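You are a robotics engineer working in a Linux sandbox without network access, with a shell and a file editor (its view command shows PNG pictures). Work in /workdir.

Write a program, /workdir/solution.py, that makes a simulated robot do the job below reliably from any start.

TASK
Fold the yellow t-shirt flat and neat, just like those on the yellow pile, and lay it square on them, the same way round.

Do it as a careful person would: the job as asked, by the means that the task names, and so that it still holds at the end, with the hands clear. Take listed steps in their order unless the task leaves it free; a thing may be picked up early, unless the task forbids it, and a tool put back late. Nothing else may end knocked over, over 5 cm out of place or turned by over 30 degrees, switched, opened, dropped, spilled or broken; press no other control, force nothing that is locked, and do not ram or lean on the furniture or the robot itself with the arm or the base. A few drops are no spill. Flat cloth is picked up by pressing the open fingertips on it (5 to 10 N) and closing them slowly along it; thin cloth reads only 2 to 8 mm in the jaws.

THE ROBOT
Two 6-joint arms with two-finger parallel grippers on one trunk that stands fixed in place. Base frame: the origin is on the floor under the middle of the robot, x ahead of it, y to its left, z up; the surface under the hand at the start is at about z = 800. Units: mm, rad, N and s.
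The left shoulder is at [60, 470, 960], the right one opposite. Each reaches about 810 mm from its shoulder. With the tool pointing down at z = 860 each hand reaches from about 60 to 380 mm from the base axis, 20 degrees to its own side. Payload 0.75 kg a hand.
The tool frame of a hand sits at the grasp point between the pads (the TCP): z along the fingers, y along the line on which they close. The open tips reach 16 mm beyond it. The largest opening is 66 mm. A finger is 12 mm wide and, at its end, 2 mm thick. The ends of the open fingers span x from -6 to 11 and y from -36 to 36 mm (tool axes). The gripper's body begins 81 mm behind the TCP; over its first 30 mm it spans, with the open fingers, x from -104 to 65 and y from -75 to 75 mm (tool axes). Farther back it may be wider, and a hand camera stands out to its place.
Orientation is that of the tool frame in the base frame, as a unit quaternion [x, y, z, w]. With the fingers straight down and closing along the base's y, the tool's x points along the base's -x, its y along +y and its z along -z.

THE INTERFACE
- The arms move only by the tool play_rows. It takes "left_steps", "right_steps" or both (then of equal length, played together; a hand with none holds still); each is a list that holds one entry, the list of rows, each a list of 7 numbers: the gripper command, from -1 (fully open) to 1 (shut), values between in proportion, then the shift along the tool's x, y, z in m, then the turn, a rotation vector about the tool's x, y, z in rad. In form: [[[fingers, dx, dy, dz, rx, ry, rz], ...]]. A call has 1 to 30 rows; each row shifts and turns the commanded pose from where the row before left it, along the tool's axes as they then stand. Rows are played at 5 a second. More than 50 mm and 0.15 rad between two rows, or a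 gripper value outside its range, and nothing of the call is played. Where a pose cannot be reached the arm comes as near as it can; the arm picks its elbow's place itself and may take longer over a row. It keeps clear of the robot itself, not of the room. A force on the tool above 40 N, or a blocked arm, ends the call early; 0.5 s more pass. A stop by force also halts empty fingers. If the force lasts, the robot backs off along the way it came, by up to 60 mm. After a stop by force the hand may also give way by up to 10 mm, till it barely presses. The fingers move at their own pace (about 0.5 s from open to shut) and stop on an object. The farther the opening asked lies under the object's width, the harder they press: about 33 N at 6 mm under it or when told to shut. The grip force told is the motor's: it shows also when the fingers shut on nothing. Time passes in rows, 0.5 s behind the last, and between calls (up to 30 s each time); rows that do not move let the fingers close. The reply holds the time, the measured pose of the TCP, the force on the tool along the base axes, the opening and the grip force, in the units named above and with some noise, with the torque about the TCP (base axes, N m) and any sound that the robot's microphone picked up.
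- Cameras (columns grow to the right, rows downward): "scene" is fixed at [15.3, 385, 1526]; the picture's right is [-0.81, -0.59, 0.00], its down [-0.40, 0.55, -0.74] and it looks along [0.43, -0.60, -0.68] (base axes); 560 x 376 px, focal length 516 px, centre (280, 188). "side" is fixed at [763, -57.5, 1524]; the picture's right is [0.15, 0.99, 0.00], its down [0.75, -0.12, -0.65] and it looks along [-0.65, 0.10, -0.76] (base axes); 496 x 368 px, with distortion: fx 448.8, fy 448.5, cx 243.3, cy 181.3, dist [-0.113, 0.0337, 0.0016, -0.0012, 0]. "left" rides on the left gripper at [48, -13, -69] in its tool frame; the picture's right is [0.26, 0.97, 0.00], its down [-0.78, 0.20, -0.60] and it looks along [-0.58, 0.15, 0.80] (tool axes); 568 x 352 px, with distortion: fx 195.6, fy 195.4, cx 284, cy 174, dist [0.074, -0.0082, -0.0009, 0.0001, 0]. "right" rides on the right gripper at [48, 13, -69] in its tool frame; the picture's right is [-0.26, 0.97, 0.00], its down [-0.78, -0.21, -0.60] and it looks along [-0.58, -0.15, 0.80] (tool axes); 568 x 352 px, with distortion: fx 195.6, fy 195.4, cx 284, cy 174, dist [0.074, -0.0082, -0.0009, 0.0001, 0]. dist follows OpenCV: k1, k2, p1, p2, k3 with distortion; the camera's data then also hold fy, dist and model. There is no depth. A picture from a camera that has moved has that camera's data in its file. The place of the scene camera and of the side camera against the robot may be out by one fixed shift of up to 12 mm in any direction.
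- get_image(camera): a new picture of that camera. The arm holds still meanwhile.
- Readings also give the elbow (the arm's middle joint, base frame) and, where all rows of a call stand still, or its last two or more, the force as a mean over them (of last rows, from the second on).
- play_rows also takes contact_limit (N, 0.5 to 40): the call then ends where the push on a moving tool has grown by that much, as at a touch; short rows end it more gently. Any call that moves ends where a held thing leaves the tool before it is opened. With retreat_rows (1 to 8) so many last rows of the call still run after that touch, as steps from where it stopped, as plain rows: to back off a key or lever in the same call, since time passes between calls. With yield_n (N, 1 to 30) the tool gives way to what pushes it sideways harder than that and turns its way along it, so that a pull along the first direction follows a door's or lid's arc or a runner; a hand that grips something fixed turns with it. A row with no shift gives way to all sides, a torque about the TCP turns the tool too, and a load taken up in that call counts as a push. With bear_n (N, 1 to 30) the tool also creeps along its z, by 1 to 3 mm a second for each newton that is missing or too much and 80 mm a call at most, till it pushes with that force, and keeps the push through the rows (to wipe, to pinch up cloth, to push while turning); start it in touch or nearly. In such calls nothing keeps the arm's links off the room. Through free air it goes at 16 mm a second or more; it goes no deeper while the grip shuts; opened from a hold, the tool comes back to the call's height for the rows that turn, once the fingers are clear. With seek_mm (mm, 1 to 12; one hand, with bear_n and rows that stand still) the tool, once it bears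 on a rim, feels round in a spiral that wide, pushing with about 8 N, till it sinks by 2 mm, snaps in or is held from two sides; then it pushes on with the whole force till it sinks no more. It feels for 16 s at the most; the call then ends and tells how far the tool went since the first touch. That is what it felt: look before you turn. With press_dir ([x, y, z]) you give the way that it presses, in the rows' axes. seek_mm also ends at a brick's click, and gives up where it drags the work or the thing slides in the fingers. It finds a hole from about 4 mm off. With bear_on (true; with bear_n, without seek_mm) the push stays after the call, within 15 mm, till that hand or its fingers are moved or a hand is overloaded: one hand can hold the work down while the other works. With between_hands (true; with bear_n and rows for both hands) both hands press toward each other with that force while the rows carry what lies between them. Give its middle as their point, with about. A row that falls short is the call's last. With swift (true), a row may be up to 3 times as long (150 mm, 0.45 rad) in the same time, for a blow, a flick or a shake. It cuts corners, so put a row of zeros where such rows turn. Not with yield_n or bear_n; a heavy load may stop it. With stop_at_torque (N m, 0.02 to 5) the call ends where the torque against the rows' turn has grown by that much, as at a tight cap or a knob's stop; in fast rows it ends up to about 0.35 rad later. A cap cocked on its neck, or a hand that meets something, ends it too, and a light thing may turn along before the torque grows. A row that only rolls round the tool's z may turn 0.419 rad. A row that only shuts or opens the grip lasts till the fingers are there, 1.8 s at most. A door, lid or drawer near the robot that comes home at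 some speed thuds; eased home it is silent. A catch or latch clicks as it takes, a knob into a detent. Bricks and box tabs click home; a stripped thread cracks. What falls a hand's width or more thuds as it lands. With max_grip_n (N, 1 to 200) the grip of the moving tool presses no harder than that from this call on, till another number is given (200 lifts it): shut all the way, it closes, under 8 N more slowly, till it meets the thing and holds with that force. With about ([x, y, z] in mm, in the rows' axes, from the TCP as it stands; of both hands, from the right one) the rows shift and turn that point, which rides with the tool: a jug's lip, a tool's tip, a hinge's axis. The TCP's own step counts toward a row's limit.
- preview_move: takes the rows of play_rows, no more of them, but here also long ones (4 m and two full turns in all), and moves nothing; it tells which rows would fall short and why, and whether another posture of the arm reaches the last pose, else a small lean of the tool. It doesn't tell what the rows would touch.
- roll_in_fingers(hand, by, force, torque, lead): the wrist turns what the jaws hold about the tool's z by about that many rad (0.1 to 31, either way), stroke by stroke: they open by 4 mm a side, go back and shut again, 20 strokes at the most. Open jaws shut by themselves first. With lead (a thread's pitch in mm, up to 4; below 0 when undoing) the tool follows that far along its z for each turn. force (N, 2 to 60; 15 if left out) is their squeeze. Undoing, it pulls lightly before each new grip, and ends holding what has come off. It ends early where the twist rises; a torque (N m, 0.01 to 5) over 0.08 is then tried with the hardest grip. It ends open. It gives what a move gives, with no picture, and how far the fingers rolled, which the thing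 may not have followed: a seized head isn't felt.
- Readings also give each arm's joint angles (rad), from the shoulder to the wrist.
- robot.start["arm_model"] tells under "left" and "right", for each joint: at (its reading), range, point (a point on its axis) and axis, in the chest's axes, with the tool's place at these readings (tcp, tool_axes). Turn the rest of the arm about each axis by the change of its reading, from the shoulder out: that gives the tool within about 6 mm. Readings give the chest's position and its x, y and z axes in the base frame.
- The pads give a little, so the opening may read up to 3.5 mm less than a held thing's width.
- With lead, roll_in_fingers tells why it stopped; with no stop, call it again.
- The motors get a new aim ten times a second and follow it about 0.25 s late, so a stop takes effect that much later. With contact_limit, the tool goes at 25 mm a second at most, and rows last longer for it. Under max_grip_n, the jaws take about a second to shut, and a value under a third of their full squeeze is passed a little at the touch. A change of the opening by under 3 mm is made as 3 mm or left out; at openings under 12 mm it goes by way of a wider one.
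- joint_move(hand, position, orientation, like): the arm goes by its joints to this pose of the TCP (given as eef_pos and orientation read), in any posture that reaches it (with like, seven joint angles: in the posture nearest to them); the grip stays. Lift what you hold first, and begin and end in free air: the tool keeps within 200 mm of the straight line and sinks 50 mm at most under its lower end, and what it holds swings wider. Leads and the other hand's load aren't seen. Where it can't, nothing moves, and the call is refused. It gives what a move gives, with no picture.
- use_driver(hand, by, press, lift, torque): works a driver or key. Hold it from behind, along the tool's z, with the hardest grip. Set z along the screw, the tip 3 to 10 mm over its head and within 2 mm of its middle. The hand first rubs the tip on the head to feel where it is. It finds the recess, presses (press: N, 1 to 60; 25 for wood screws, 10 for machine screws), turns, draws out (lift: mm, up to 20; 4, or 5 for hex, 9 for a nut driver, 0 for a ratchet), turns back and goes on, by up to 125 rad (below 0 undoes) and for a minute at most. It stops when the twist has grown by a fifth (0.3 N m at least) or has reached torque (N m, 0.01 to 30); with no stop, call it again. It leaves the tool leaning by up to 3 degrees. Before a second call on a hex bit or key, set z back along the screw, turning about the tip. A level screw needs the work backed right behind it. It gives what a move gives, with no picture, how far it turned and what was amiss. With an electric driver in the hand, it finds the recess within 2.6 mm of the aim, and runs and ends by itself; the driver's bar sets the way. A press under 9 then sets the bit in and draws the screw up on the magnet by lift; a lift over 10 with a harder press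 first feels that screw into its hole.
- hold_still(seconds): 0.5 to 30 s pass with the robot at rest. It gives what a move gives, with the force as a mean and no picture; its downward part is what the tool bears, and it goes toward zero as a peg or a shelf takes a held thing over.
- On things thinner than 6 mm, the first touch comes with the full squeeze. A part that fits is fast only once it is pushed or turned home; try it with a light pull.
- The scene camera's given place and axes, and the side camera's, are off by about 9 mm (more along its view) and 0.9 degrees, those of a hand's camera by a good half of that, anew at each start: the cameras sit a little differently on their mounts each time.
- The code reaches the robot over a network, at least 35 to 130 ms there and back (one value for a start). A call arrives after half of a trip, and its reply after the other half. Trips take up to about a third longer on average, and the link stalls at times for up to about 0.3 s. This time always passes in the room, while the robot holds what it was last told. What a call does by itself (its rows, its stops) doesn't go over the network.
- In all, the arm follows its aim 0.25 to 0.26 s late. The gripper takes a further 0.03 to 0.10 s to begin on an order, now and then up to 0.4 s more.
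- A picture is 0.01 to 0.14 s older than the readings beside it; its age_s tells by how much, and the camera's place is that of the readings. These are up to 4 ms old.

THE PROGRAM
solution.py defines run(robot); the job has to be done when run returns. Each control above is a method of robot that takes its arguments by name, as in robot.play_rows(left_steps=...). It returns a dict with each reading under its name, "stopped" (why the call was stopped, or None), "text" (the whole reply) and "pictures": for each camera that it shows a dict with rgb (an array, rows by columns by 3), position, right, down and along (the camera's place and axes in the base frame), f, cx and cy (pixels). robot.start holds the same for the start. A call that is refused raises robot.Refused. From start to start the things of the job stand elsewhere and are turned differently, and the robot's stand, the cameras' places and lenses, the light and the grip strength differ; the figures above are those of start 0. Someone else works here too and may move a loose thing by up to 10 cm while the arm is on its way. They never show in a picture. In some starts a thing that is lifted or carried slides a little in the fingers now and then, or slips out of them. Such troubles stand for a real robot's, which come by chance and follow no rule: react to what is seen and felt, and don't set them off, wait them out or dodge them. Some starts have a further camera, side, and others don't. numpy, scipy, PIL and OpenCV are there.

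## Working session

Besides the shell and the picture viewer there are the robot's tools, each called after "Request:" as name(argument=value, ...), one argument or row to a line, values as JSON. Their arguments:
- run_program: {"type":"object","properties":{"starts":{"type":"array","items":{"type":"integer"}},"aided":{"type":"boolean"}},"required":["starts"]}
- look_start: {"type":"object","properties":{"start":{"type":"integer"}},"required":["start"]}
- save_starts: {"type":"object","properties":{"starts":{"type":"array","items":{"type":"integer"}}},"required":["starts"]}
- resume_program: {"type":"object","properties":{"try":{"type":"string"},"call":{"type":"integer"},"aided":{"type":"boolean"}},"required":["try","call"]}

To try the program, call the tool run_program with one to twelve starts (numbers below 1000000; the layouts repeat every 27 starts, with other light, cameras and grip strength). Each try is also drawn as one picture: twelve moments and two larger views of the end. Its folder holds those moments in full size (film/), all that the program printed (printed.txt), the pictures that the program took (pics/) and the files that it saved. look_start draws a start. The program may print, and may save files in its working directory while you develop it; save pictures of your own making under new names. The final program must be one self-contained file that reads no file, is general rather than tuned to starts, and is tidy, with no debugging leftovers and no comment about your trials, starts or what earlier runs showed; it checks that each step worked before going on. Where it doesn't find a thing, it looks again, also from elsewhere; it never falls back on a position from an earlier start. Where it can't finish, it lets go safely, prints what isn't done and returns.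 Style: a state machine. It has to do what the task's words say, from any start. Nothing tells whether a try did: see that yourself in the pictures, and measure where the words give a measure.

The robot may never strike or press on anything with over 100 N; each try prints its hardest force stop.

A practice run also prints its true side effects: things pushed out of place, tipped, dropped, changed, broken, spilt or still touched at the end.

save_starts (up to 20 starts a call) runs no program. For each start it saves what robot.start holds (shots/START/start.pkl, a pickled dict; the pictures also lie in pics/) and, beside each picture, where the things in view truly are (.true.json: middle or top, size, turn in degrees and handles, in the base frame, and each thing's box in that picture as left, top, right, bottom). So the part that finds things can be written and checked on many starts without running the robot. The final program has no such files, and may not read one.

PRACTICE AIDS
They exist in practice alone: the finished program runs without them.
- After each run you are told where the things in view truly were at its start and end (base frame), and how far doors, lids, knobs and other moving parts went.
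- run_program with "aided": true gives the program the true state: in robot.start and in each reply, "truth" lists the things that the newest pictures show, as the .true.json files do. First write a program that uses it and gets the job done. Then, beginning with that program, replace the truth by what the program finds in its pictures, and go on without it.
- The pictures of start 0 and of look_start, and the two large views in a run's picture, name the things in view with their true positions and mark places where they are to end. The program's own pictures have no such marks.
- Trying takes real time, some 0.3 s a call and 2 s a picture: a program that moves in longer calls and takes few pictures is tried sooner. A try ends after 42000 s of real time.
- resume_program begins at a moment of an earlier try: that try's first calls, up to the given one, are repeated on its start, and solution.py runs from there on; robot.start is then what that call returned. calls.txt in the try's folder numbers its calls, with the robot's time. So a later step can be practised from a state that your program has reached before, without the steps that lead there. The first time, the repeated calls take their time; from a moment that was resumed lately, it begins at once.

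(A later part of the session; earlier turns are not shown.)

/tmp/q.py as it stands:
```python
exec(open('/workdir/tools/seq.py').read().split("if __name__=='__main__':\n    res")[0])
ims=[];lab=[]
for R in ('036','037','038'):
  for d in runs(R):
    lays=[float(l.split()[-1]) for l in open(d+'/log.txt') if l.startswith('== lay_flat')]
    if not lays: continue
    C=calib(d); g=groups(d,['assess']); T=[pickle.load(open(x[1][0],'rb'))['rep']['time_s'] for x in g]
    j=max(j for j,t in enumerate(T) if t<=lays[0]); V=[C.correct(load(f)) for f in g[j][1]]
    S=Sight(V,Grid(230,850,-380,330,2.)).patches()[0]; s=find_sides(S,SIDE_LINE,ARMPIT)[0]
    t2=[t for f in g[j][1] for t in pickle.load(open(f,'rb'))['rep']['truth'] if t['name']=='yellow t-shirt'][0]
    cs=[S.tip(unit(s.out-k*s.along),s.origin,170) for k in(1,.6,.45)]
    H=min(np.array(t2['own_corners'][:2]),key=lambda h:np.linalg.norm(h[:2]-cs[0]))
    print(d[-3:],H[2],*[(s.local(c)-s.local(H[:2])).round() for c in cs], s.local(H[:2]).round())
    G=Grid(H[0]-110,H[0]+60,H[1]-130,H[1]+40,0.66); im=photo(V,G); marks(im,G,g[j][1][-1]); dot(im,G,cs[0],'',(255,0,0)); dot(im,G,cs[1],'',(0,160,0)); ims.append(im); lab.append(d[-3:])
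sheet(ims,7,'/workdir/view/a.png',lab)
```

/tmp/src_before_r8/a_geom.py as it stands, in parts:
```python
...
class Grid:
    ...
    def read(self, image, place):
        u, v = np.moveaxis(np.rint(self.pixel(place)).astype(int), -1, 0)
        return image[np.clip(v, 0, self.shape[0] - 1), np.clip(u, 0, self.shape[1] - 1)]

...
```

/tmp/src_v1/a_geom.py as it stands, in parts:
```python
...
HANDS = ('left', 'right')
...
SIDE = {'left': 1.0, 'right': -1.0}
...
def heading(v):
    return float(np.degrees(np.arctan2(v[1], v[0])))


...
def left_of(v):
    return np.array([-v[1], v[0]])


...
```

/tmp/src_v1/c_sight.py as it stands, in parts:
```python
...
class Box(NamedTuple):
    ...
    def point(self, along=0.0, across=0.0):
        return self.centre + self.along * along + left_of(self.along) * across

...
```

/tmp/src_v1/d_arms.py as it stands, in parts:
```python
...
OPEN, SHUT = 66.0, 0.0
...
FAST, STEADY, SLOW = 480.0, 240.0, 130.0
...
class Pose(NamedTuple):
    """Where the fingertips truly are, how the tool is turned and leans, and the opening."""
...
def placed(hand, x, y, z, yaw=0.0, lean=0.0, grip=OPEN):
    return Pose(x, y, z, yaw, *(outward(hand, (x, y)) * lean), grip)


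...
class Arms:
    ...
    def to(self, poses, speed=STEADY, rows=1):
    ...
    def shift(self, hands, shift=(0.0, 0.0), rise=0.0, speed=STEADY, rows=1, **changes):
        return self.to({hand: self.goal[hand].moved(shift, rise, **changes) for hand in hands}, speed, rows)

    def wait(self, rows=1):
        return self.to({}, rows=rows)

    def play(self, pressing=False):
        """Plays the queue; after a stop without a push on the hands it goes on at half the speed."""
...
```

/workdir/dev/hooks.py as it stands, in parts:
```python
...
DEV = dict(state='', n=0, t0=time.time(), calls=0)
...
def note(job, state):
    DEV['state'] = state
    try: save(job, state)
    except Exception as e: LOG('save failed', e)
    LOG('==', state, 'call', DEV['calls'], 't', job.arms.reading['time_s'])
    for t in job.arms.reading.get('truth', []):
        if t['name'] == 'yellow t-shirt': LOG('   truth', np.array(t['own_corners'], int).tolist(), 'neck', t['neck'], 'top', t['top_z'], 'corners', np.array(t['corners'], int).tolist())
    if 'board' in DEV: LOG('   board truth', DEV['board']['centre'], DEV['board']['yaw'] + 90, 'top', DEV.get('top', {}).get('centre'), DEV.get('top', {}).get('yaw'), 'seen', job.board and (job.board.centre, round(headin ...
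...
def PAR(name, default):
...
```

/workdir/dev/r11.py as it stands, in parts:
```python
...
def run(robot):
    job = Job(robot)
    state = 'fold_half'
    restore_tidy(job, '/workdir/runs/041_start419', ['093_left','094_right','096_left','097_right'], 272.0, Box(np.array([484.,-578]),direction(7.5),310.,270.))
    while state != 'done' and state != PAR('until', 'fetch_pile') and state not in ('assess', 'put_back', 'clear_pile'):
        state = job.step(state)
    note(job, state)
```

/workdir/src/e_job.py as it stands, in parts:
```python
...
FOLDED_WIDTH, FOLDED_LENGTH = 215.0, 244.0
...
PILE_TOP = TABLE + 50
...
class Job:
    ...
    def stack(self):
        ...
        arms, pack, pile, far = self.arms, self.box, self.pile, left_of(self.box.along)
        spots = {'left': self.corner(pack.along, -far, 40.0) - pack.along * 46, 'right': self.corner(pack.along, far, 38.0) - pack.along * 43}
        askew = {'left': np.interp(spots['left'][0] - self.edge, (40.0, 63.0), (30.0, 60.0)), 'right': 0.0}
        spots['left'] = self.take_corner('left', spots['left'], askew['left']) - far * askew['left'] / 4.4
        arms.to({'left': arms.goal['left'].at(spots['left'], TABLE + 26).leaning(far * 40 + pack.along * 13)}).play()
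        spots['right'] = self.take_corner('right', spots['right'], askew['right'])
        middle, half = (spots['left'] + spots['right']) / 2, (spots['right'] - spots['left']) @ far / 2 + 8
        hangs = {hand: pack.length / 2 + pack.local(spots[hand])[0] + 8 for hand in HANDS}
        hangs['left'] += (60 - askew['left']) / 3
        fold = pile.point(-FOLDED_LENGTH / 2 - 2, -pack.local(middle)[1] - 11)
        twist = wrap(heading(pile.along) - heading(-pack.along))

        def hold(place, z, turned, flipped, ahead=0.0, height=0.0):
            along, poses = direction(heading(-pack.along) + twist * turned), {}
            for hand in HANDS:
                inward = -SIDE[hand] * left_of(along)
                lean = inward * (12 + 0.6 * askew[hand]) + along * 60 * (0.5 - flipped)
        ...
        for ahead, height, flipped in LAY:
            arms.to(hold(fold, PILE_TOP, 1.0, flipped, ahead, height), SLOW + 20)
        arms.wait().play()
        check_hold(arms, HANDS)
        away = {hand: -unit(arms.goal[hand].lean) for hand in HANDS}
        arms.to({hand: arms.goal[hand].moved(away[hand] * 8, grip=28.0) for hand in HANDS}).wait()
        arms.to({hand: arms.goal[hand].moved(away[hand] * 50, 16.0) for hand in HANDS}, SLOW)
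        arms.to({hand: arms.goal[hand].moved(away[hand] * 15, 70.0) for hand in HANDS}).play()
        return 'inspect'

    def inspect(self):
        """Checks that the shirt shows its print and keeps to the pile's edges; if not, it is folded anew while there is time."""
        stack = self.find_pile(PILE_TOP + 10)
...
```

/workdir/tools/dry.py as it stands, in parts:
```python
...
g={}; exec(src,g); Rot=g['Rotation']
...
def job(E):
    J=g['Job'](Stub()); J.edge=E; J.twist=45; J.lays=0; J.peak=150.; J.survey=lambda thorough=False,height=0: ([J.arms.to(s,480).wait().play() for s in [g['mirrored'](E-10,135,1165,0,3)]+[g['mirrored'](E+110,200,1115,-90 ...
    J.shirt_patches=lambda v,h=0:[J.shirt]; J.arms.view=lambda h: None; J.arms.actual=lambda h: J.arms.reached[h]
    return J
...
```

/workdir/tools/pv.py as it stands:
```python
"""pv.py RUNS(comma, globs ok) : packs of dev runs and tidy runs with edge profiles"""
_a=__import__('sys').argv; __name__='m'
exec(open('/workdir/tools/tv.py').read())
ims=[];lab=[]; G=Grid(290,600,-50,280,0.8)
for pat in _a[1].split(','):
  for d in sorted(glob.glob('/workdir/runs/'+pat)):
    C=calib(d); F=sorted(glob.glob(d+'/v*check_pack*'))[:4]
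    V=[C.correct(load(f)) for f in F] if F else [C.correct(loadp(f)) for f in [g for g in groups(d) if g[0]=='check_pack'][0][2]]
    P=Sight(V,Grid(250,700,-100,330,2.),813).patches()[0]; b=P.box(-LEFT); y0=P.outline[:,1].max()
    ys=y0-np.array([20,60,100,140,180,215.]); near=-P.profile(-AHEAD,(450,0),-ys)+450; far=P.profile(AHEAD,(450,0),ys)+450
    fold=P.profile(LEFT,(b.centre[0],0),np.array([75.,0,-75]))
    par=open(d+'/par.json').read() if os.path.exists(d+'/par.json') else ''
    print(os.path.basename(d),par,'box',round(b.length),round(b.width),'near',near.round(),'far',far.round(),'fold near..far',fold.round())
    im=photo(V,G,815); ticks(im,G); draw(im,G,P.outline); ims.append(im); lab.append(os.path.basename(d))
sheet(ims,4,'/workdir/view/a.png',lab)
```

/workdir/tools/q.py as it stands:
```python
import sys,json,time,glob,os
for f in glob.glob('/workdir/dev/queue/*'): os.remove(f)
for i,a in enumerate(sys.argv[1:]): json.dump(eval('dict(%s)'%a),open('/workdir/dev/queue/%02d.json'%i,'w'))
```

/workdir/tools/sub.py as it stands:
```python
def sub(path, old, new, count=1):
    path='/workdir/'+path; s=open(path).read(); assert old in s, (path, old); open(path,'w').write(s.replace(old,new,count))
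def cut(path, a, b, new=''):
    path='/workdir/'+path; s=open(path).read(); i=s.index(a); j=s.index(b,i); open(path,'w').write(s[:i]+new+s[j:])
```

View /workdir/view/a.png

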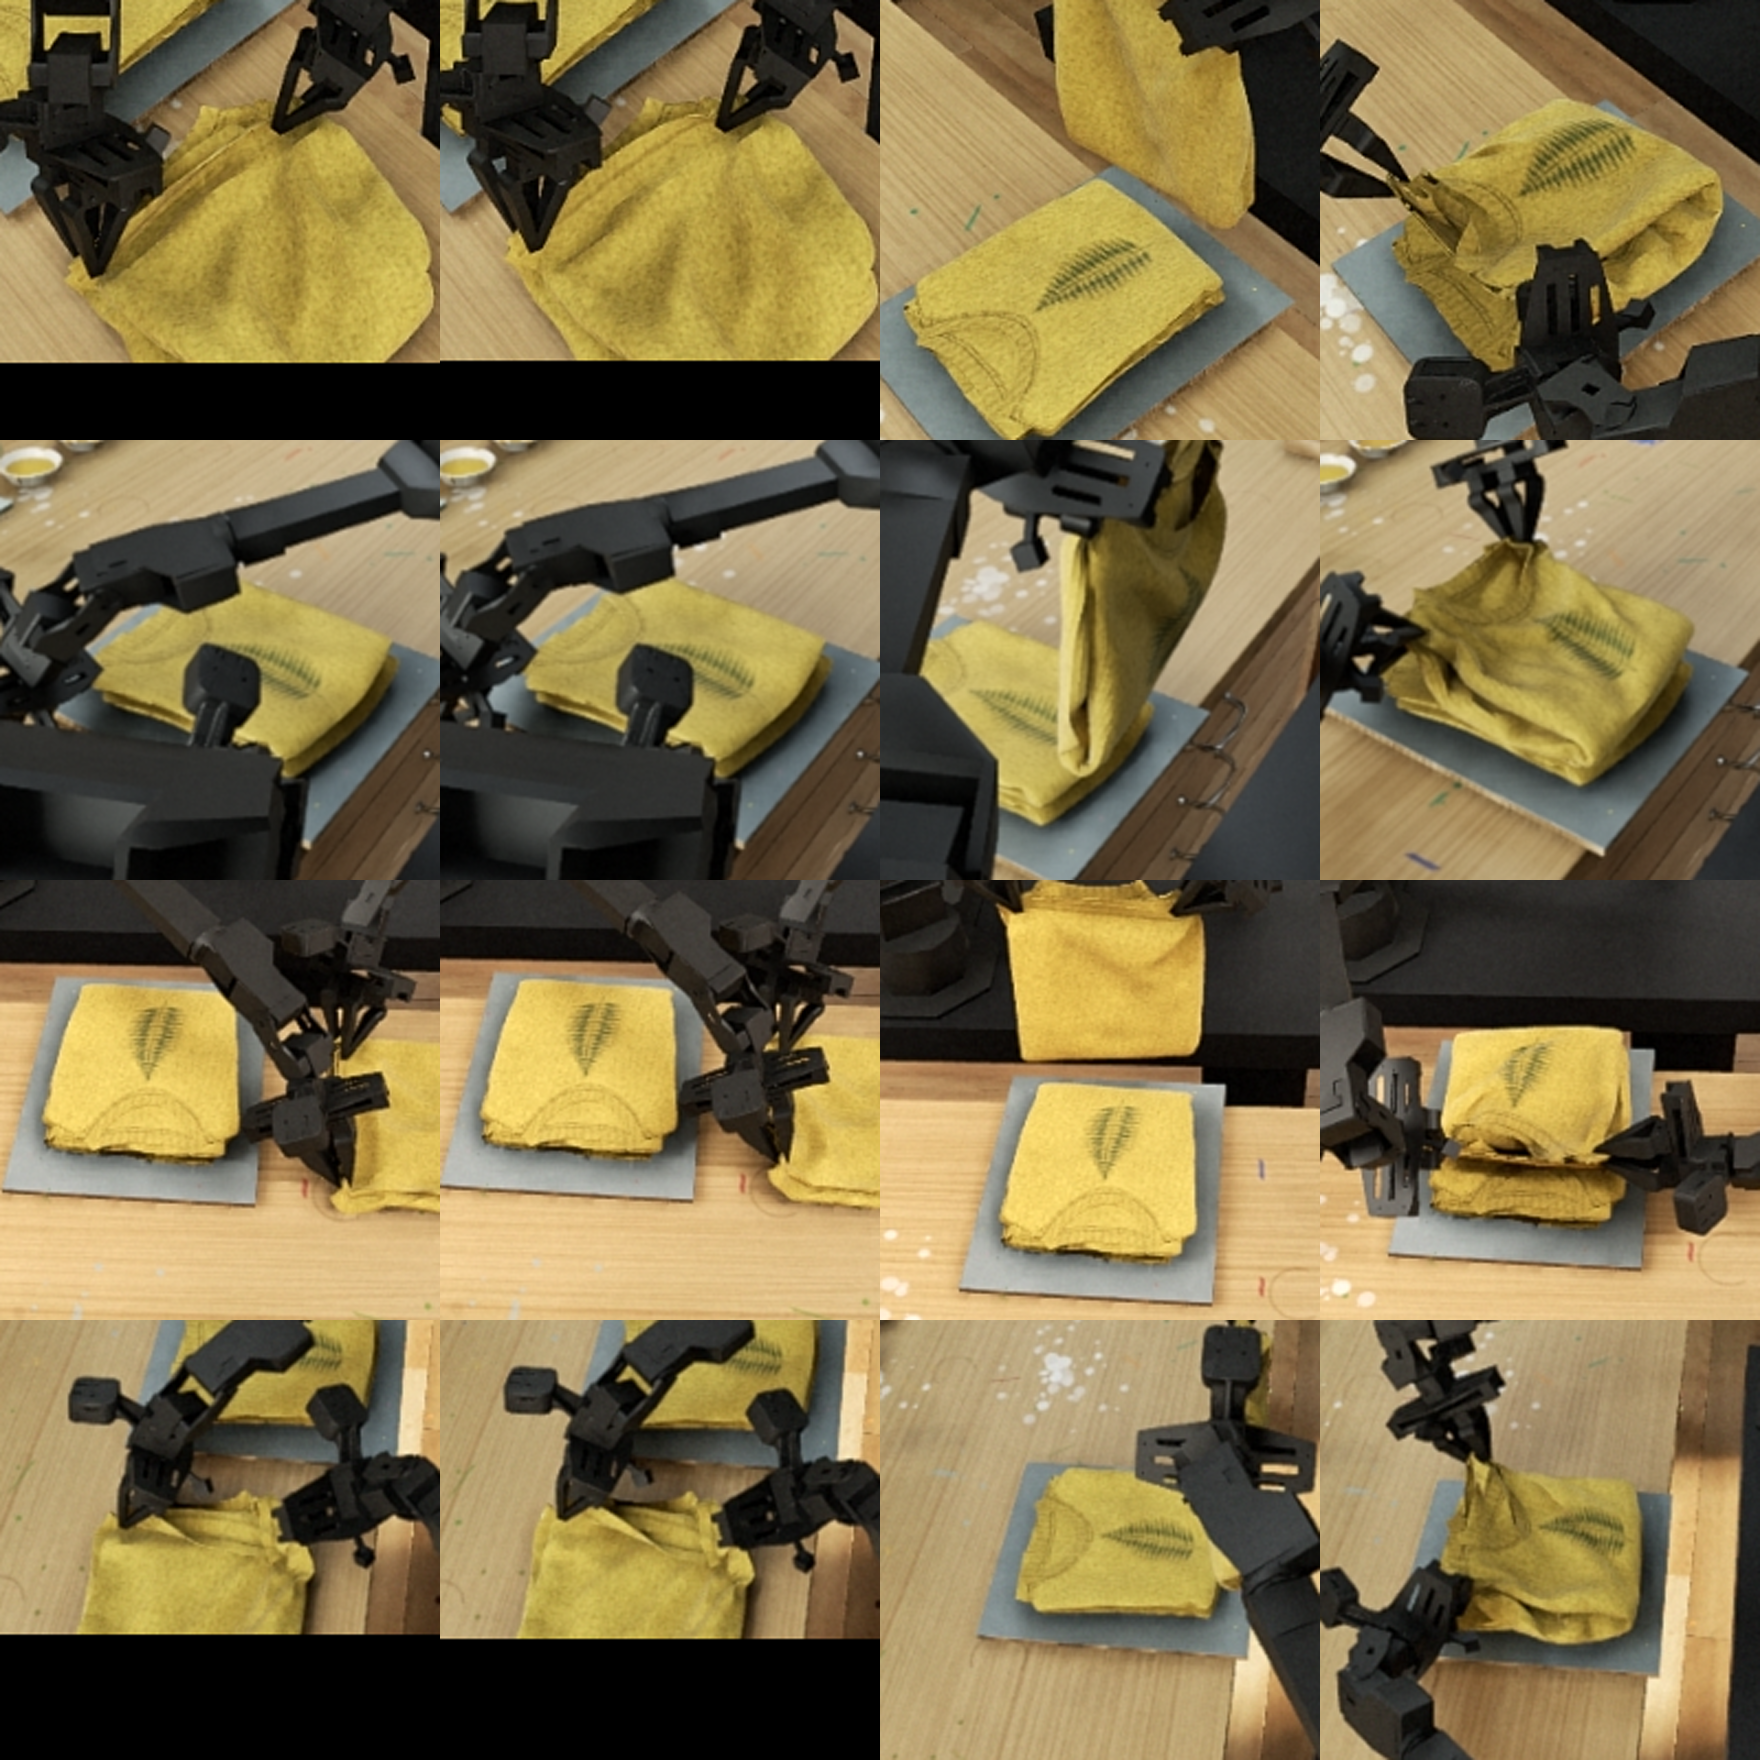

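```bash
cd /workdir; export OMP_NUM_THREADS=1; python3 - <<'EOF'
exec(open('tools/sub.py').read())
sub('src/e_job.py',"hangs['left'] += (60 - askew['left']) / 3","hangs['left'] += (60 - askew['left']) / 3 + PAR('lead', 0.0)")
sub('dev/r11.py',"""    note(job, state)
""","""    note(job, state)
    if PAR('pat', 0) and state == 'put_back':
        pat(job); DEV['state'] = 'after'; job.inspect(); note(job, 'end')
def pat(job):
    arms, pile = job.arms, job.pile
    def at(along, z):
        return {hand: Pose(*pile.point(along, SIDE[hand] * 82), z, heading(pile.along) - 90 * SIDE[hand], *(-SIDE[hand] * 15 * left_of(pile.along)), 40.0) for hand in HANDS}
    arms.to(at(-75, PILE_TOP + 130), FAST)
    for along in (-75, -10):
        arms.to(at(along, PILE_TOP + 55)).to(at(along, PILE_TOP + 6), SLOW).wait().play()
        arms.to(at(along, PILE_TOP + 55))
    arms.shift(HANDS, rise=90.0).play()
""")
EOF
tools/build.sh r11; cat > /tmp/d.py <<'EOF'
J=job(270); J.arms.to({'left':g['placed']('left',290,440,1100),'right':g['placed']('right',402,-156,1150,-80)}).play(); J.pile=g['Box'](np.array([390.,-188]),g['direction'](2),232,210); g['pat'](J)
EOF
python3 tools/dry.py /tmp/d.py; cut -c1-120 /tmp/dry/log.txt; python3 tools/q.py "up=10,down=15,ff=12,lead=9,pat=1,until='put_back'"
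```

```text
built
  #1 rows=10 t=2.6 dt=2.6 wall=0
      l [290, 440, 1100, 0, 0, 0] err=[0. 0. 0.] F=[ 0. -7.  7.] open=66.0
      r [402, -156, 1150, -80, 6, 5] err=[0. 0. 0.] F=[0. 7. 7.] open=66.0 ['']  
  #2 rows=16 t=6.4 dt=3.8 wall=0
      l [312, -109, 856, -88, 1, -31] err=[0. 0. 0.] F=[ 0. -7.  7.] open=40.0
      r [318, -273, 856, 92, -1, 15] err=[0. 0. 0.] F=[0. 7. 7.] open=40.0 ['']  
  #3 rows=7 t=8.4 dt=2.0 wall=0
      l [377, -106, 856, -88, 4, -28] err=[0. 0. 0.] F=[ 0. -7.  7.] open=40.0
      r [383, -270, 856, 92, -1, 15] err=[0. 0. 0.] F=[0. 7. 7.] open=40.0 ['']  
  #4 rows=4 t=9.8 dt=1.4 wall=0
      l [377, -106, 995, -88, 6, -32] err=[0. 0. 0.] F=[ 0. -7.  7.] open=40.0
      r [383, -270, 995, 92, -1, 15] err=[0. 0. 0.] F=[0. 7. 7.] open=40.0 ['']  
```

Request:
resume_program(
  try="runs/041_start419",
  call=79,
  aided=true,
)

```text
start 419: the program ran to its end; ended at 228 s after 58 calls; force stops 0; side effects: shirt board was pushed out of place; picture: runs/046_start419/film.png
truly, at the start (base frame, mm): yellow t-shirt middle [519.0, -148.0, 832.0], its own corners (two of the hem, then the upper outer ends) [[493.0, -93.0, 801.0], [545.0, -139.0, 801.0], [520.0, -255.0, 804.0], [486.0, -180.0, 801.0]], the middle of its top edge [488.0, -166.0, 859.0], 18% lying open; unstapled canvas middle [420.0, 500.0, 810.0], turned 90.0 degrees
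truly, at the end (base frame, mm): yellow t-shirt middle [391.0, -183.0, 862.0], its own corners (two of the hem, then the upper outer ends) [[488.0, -118.0, 864.0], [518.0, -214.0, 863.0], [435.0, -148.0, 860.0], [376.0, -194.0, 862.0]], the middle of its top edge [500.0, -181.0, 857.0], 29% lying open; folded yellow t-shirt middle [393.0, -182.0, 840.0], turned -85.0 degrees; unstapled canvas middle [420.0, 500.0, 810.0], turned 90.0 degrees; folded yellow t-shirt middle [395.0, -187.0, 819.0], turned -88.0 degrees; shirt board middle [392.0, -188.0, 804.0], turned -87.0 degrees; staple gun lever middle [625.0, 527.0, 937.0], turned to -0.0 degrees (shut 0.0, open 22.0)
truly, parts that move: hair dryer switch turns from -12 (shut) to 12 (open) degrees: -12 at the start, -12 to -12 on the way, -12 at the end; staple gun lever turns from 0 (shut) to 22 (open) degrees: -0 at the start, -0 to -0 on the way, -0 at the end; sharpener button slides from 0 (shut) to 4 (open) mm: -0 at the start, -0 to -0 on the way, -0 at the end; shavings tray slides from 0 (shut) to 55 (open) mm: 0 at the start, 0 to 0 on the way, 0 at the end
PAR {'up': 10, 'down': 15, 'ff': 12, 'lead': 9, 'pat': 1, 'until': 'put_back'}
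121 s: fold_half
136 fold_half | 136 s: check_pack
140 check_pack | 140 s: fetch_pile
175 fetch_pile | 175 s: stack
202 stack | 202 s: inspect
   the shirt reaches 12 mm over the edges of the pile
211 inspect |    the shirt reaches 13 mm over the edges of the pile
```

```bash
cd /workdir; export OMP_NUM_THREADS=1; ls -d runs/04[1-9]* | tail -6; python3 tools/pv.py '04[256]*'; cp view/a.png /tmp/p1.png
rm -rf runs/046b_start419; mkdir runs/046b_start419; cp runs/046_start419/cal.pk runs/046_start419/v*fetch_pile* runs/046b_start419/; for f in runs/046_start419/v*_after_*; do cp $f runs/046b_start419/$(basename $f | sed s/after/inspect/); done
python3 tools/sv.py '041_start419,045*,046_*,046b*'; python3 -c "
import cv2,numpy as np
a,b=cv2.imread('/tmp/p1.png'),cv2.imread('view/a.png'); W=max(a.shape[1],b.shape[1]); cv2.imwrite('view/a.png',np.vstack([np.pad(i,((0,0),(0,W-i.shape[1]),(0,0))) for i in (a,b)]))"; awk '/^== put_back/{p=1} p' runs/046_start419/log.txt | grep -v '^  #' | cut -c1-230
```

```text
runs/041_start430
runs/042_start419
runs/043_start419
runs/044_start419
runs/045_start419
runs/046_start419
042_start419 {"up": 10, "down": 14, "ff": 12} box 256 222 near [342. 334. 330. 330. 336. 336.] far [544. 548. 548. 544. 546. 548.] fold near..far [236. 238. 232.]
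045_start419 {"up": 13, "down": 17, "ff": 11, "until": "put_back"} box 256 222 near [338. 330. 324. 322. 324. 332.] far [536. 542. 540. 538. 542. 544.] fold near..far [234. 234. 224.]
046_start419 {"up": 10, "down": 15, "ff": 12, "lead": 9, "pat": 1, "until": "put_back"} box 254 220 near [340. 334. 328. 328. 330. 330.] far [542. 548. 544. 540. 542. 542.] fold near..far [238. 236. 226.]
041_start419 beyond far/near/left/right [-2.  0. 20.  8.] own box 239 245 turn 3 fill 0.88 top 5/50/95 [864. 872. 884.]
045_start419 beyond far/near/left/right [0. 1. 7. 9.] own box 243 232 turn 1 fill 0.91 top 5/50/95 [862. 873. 886.]
046_start419 beyond far/near/left/right [ 4. -5.  9. 11.] own box 242 236 turn 2 fill 0.9 top 5/50/95 [861. 872. 890.]
046b_start419 beyond far/near/left/right [ 4. -6. 11.  9.] own box 243 235 turn 0 fill 0.91 top 5/50/95 [860. 872. 882.]
== put_back call 49 t 210.9
   truth [[488, -120, 867], [518, -214, 864], [435, -148, 860], [376, -194, 862]] neck [501.0, -185.0, 857.0] top 894.0 corners [[272, -92, 863], [298, -289, 862], [524, -273, 851], [503, -67, 862]]
   board truth [392.0, -188.0, 804.0] 3.0 top [393.0, -181.0, 840.0] -85.0 seen (array([ 392. , -192.8]), 3)
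      l [308, -113, 856, -86, 2, -31] err=[5.  1.5 7.6] F=[ 0.  -1.1  6.4] open=39.4
      r [320, -277, 856, 94, -1, 15] err=[-0.2  4.1  3.3] F=[-1.9 -1.6  9. ] open=39.0   
      l [373, -109, 856, -86, 4, -28] err=[2.3 0.8 8. ] F=[-4.   5.9  6.3] open=39.4
      r [384, -273, 856, 94, -1, 15] err=[1.  2.3 5.6] F=[-0.3 -0.2  3.1] open=39.0   
      l [373, -109, 995, -86, 5, -30] err=[1.  0.5 3.3] F=[-4.   5.7 -1.6] open=39.8
      r [384, -273, 995, 94, -1, 15] err=[-1.1  2.1  0. ] F=[ 0.8  0.2 -1.5] open=39.0   
      l [292, 440, 1100, 0, 0, 0] err=[-3.8 -2.8  0.4] F=[ 1.9 -0.7  1.1] open=65.5
      r [282, -193, 1150, 0, 0, 0] err=[-2.2  1.1  2.8] F=[-2.2 -2.8 -3.2] open=65.9   
      r [402, -268, 1150, 90, 0, 0] err=[-0.9 -0.7  2.8] F=[-3.  -1.6 -2.2] open=65.9   
      r [402, -158, 1150, -80, 4, 4] err=[-0.5 -0.4  3.8] F=[-3.7 -3.8 -4.6] open=65.9   
   inspect 13 (array([ 352. , -200.8]), 0.0623418390750885) Box(centre=array([ 388.9, -190.1]), along=array([1. , 0.1]), length=np.float64(233.2312379960302), width=np.float64(210.9194023766953)) Box(centre=array([ 394.1, -189.1])
== end call 58 t 227.5
   truth [[488, -118, 864], [518, -214, 863], [435, -148, 860], [376, -194, 862]] neck [500.0, -181.0, 857.0] top 885.0 corners [[270, -92, 859], [296, -288, 859], [524, -273, 850], [503, -65, 858]]
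   board truth [392.0, -188.0, 804.0] 3.0 top [393.0, -182.0, 840.0] -85.0 seen (array([ 392. , -192.8]), 3)
```

View /workdir/view/a.png

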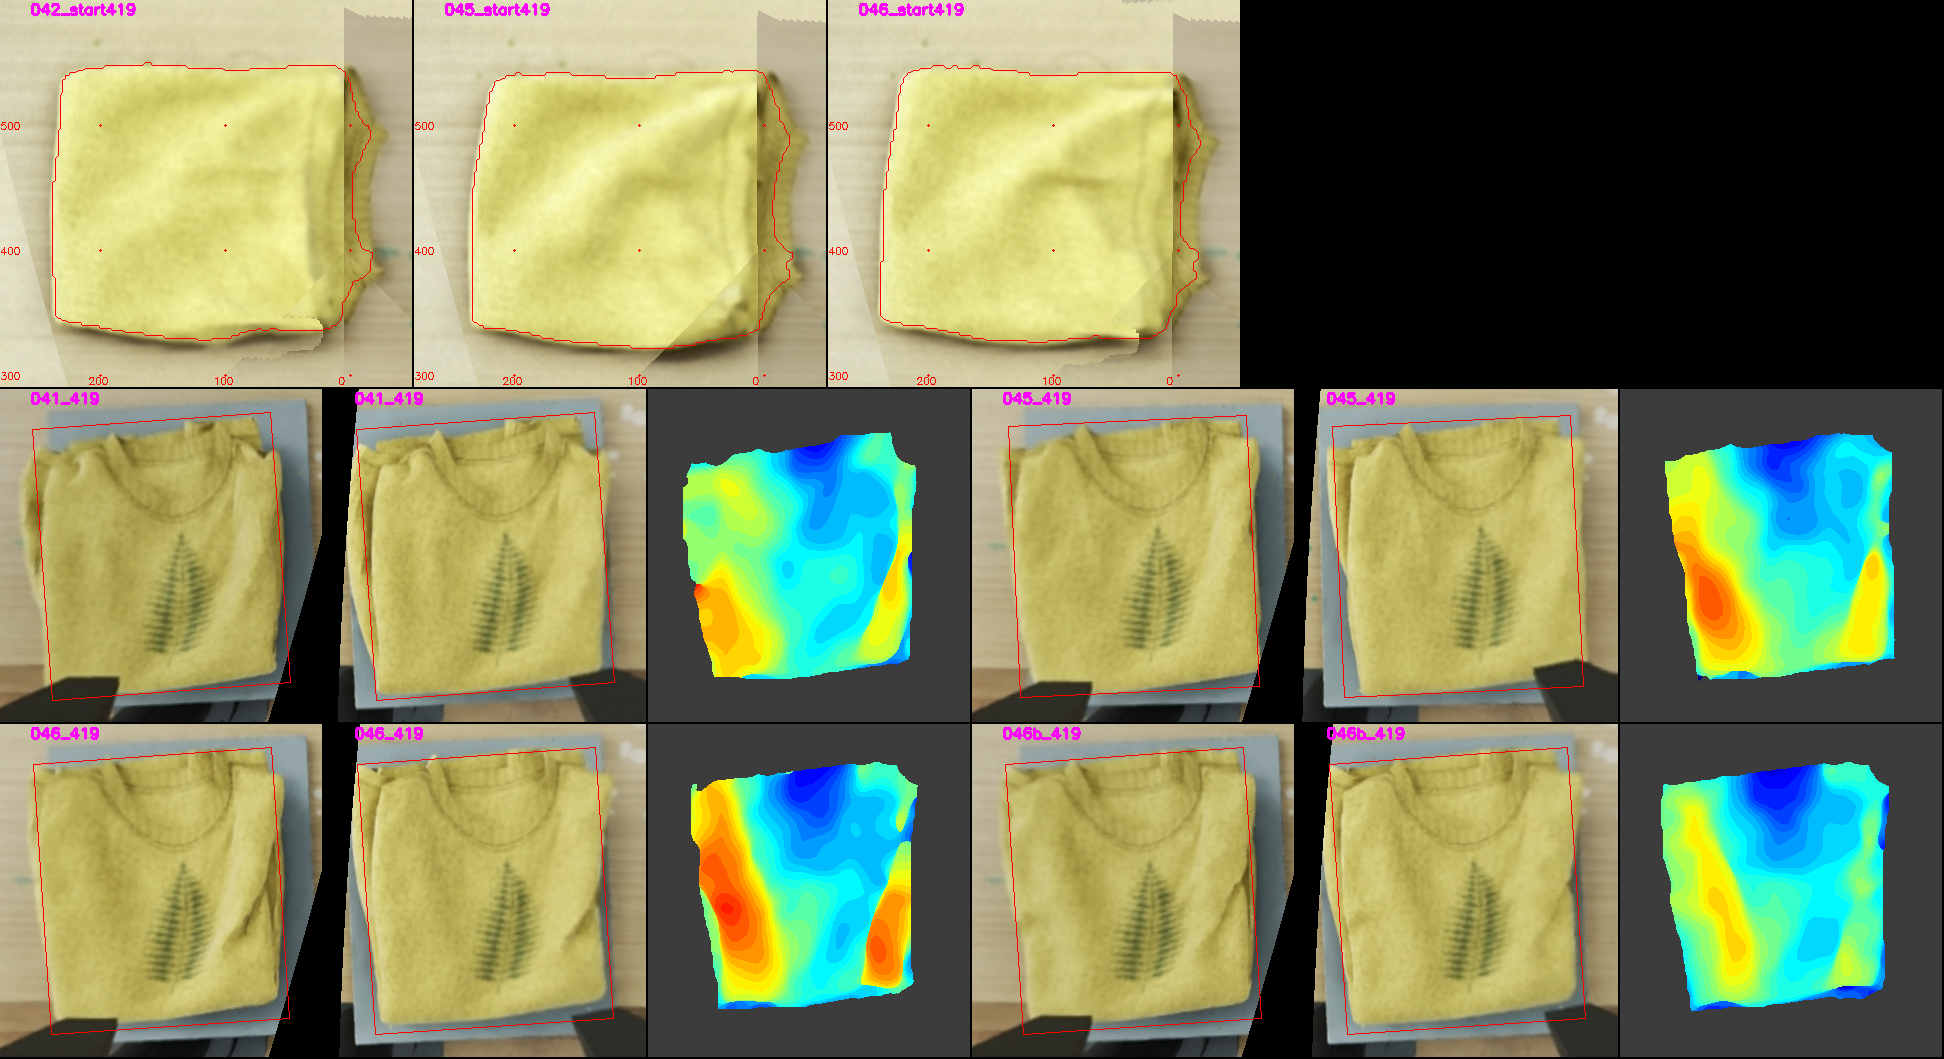

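```bash
cd /workdir; export OMP_NUM_THREADS=1
python3 - <<'EOF'
exec(open('tools/sub.py').read())
sub('src/e_job.py',"""        return 'inspect'

    def inspect(self):
""","""        return 'pat'

    def over_pile(self, along, across, z, yaw=0.0, grip=OPEN):
        return {'right': Pose(*self.pile.point(along, across), PILE_TOP + z, heading(self.pile.along) + yaw, grip=grip)}

    def pat(self):
        \"\"\"Pats the side folds flat with the fingertips.\"\"\"
        arms = self.arms
        spots = [(along * side, 70.0 * side) for side in (-1, 1) for along in (-60, -15, 30, 75)]
        arms.to({'left': placed('left', self.edge + 20, 440, 1100), **self.over_pile(60.0, -70.0, 130, grip=36.0)}, FAST)
        for along, across in spots:
            above, down = (self.over_pile(along, across, z, grip=36.0) for z in (54, 6))
            arms.to(above).to(down, SLOW).wait().to(above, SLOW)
        arms.play()
        return PAR('after_pat', 'square_up')

    def square_up(self):
        \"\"\"Nudges what hangs over the pile's sides back in.\"\"\"
        arms = self.arms
        for side in (1, -1):
            edge = side * (FOLDED_WIDTH / 2 + 6) + 2.5
            arms.to(self.over_pile(0.0, edge + side * 38, 70, 90))
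            for along in (0.0, 70.0):
                beside = self.over_pile(along, edge + side * 38, -6, 90)
                arms.to(beside).to(self.over_pile(along, edge, -6, 90), SLOW).wait().to(beside, SLOW)
            arms.shift(['right'], rise=80.0)
        arms.play()
        return 'inspect'

    def inspect(self):
""")
sub('src/e_job.py',"spots = [(along * side, 70.0 * side) for side in (-1, 1) for along in (-60, -15, 30, 75)]","spots = [(along, 70.0 * side) for side in (-1, 1) for along in (-88.0, -44.0, 4.0, 56.0)[::side]]")
cut('dev/r11.py',"    if PAR('pat', 0)","\x00","") if False else None
s=open('dev/r11.py').read(); s=s[:s.index("    if PAR('pat', 0)")]+"""    if PAR('pat', 0) and state == 'put_back':
        DEV['state'] = 'square_up'; job.square_up(); DEV['state'] = 'after'; job.inspect(); note(job, 'end')
"""; open('dev/r11.py','w').write(s)
EOF
tools/build.sh r11; cat > /tmp/d.py <<'EOF'
for E,c,th in ((270,(390,-188),2),(320,(405,-200),-8),(370,(430,-235),9),(270,(330,-260),0),(270,(410,-160),9)):
    J=job(E); J.arms.to({'left':g['Pose'](483,-38,975,-27,-12,-72,28),'right':g['Pose'](547,-300,975,-87,-15,16,28)},100).play(); J.pile=g['Box'](np.array(c,float),g['direction'](th),232,210)
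    t=J.arms.reading['time_s']; J.pat(); t1=J.arms.reading['time_s']; J.square_up(); print(round(t1-t),round(J.arms.reading['time_s']-t1))
EOF
python3 tools/dry.py /tmp/d.py; cut -c1-120 /tmp/dry/log.txt | head -30; python3 tools/q.py "up=10,down=15,ff=12,lead=7,pat=1,after_pat='inspect',until='put_back'"
```

```text
built
14 11
14 11
14 11
14 11
14 11
  #1 rows=27 t=6.0 dt=6.0 wall=0
      l [483, -38, 975, -27, -12, -72] err=[0. 0. 0.] F=[ 0. -7.  7.] open=28.0
      r [547, -300, 975, -87, -15, 16] err=[0. 0. 0.] F=[0. 7. 7.] open=28.0 ['']  
  #2 rows=28 t=12.2 dt=6.2 wall=0
      l [290, 440, 1100, 0, 0, 0] err=[0. 0. 0.] F=[ 0. -7.  7.] open=66.0
      r [304, -261, 880, 2, 0, 0] err=[0. 0. 0.] F=[0. 7. 7.] open=36.0 ['']  
  #3 rows=28 t=18.4 dt=6.2 wall=0
      r [444, -116, 856, 2, 0, 0] err=[0. 0. 0.] F=[0. 7. 7.] open=36.0 ['']  
  #4 rows=3 t=19.6 dt=1.2 wall=0
      r [444, -116, 904, 2, 0, 0] err=[0. 0. 0.] F=[0. 7. 7.] open=36.0 ['']  
  #5 rows=28 t=25.8 dt=6.2 wall=0
      r [446, -75, 923, 92, 3, 4] err=[0. 0. 0.] F=[0. 7. 7.] open=66.0 ['']  
  #6 rows=22 t=30.8 dt=5.0 wall=0
      r [465, -334, 924, 92, 0, 0] err=[0. 0. 0.] F=[0. 7. 7.] open=66.0 ['']  
  #7 rows=27 t=6.0 dt=6.0 wall=0
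      l [483, -38, 975, -27, -12, -72] err=[0. 0. 0.] F=[ 0. -7.  7.] open=28.0
      r [547, -300, 975, -87, -15, 16] err=[0. 0. 0.] F=[0. 7. 7.] open=28.0 ['']  
  #8 rows=28 t=12.2 dt=6.2 wall=0
      l [340, 440, 1100, 0, 0, 0] err=[0. 0. 0.] F=[ 0. -7.  7.] open=66.0
      r [308, -257, 880, -8, 0, 0] err=[0. 0. 0.] F=[0. 7. 7.] open=36.0 ['']  
  #9 rows=28 t=18.4 dt=6.2 wall=0
      r [470, -138, 856, -8, 0, 0] err=[0. 0. 0.] F=[0. 7. 7.] open=36.0 ['']  
  #10 rows=3 t=19.6 dt=1.2 wall=0
      r [470, -138, 904, -8, 0, 0] err=[0. 0. 0.] F=[0. 7. 7.] open=36.0 ['']  
  #11 rows=28 t=25.8 dt=6.2 wall=1
      r [480, -99, 923, 82, 5, 5] err=[0. 0. 0.] F=[0. 7. 7.] open=66.0 ['']  
  #12 rows=22 t=30.8 dt=5.0 wall=1
      r [454, -357, 924, 82, 0, 0] err=[0. 0. 0.] F=[0. 7. 7.] open=66.0 ['']  
  #13 rows=27 t=6.0 dt=6.0 wall=1
      l [483, -38, 975, -27, -12, -72] err=[0. 0. 0.] F=[ 0. -7.  7.] open=28.0
```

```bash
cd /workdir; cat tools/build.sh; cat tools/final.sh; cat tools/q.py; cat dev/r11.py; head -c 600 solution.py; ls runs | tail; wc -l src/*.py
```

```text
#!/bin/bash
cd /workdir; cat src/[a-y]_*.py dev/hooks.py dev/$1.py > solution.py; python3 -m py_compile solution.py && echo built
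#!/bin/bash
cd /workdir; cat src/[a-y]_*.py | grep -v '^ *LOG(' > solution.py; python3 -m py_compile solution.py && grep -c -E 'LOG|VARIANT|PAR\(|open\(|pickle' solution.py; wc solution.py
import sys,json,time,glob,os
for f in glob.glob('/workdir/dev/queue/*'): os.remove(f)
for i,a in enumerate(sys.argv[1:]): json.dump(eval('dict(%s)'%a),open('/workdir/dev/queue/%02d.json'%i,'w'))
import json, glob
def restore_tidy(job, d, names, edge, board):
    MOUNT={'left':(np.array([48,-13,-69.]),np.array([0.256,-0.776,-0.577,0.967,0.205,0.152,0,-0.597,0.802]).reshape(3,3)),
           'right':(np.array([48,13,-69.]),np.array([-0.256,-0.776,-0.577,0.967,-0.205,-0.152,0,-0.597,0.802]).reshape(3,3))}
    def loadp(f):
        h=f.rsplit('_',1)[1][:-4]; p=json.load(open(f[:-4]+'.json')); p['rgb']=cv2.imread(f)[...,::-1]
        A=np.column_stack([p[k] for k in('right','down','along')]); R=Rotation.from_matrix(A@MOUNT[h][1].T).as_matrix()
        return View(h,p,np.array(p['position'])-R@MOUNT[h][0],R)
    arms=job.arms; arms.calibration.errors=pickle.load(open(d+'/cal.pk','rb')); job.edge=edge; job.board=board
    arms.goal=feasible(mirrored(edge-10,135,1165,0,3),HANDS); arms.to(mirrored(edge+110,200,1115,-90,5),FAST).wait(2)
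    for row in arms.queue: aim={h:arms.command(h,row[h],False) for h in HANDS}
    arms.queue=[]; arms.aim=aim; arms.reached=arms.goal
    LOG('aim - measured',[aim[h][0]-arms.measured(h)[0] for h in HANDS])
    job.box=job.find_shirt([arms.calibration.correct(loadp(f'{d}/pics/{n}.png')) for n in names],TABLE+7).box(-LEFT)
    DEV['side']='side' in arms.robot.start['pictures']
def run(robot):
    job = Job(robot)
    state = 'fold_half'
    restore_tidy(job, '/workdir/runs/041_start419', ['093_left','094_right','096_left','097_right'], 272.0, Box(np.array([484.,-578]),direction(7.5),310.,270.))
    while state != 'done' and state != PAR('until', 'fetch_pile') and state not in ('assess', 'put_back', 'clear_pile'):
        state = job.step(state)
    note(job, state)
    if PAR('pat', 0) and state == 'put_back':
        DEV['state'] = 'square_up'; job.square_up(); DEV['state'] = 'after'; job.inspect(); note(job, 'end')
"""Folds the yellow t-shirt and lays it on the yellow pile.

The shirt is hung up by its ends until it lies spread out, then laid face down with one side folded in. The other side
and the hem are folded over. The board with the pile is slid to where both hands reach it, the shirt is laid on top,
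and the board is slid back. After each step the cameras tell which one comes next.

Lengths are in mm, angles in degrees unless a name says otherwise; all places are in the base frame.
"""
from typing import NamedTuple

import cv2
import numpy as np
from scipy.spatial import cKDTree
from scipy.spatial.041_start422
041_start425
041_start429
041_start430
042_start419
043_start419
044_start419
045_start419
046_start419
046b_start419
  127 src/a_geom.py
  139 src/b_view.py
  296 src/c_sight.py
  497 src/d_arms.py
  679 src/e_job.py
 1738 total
```

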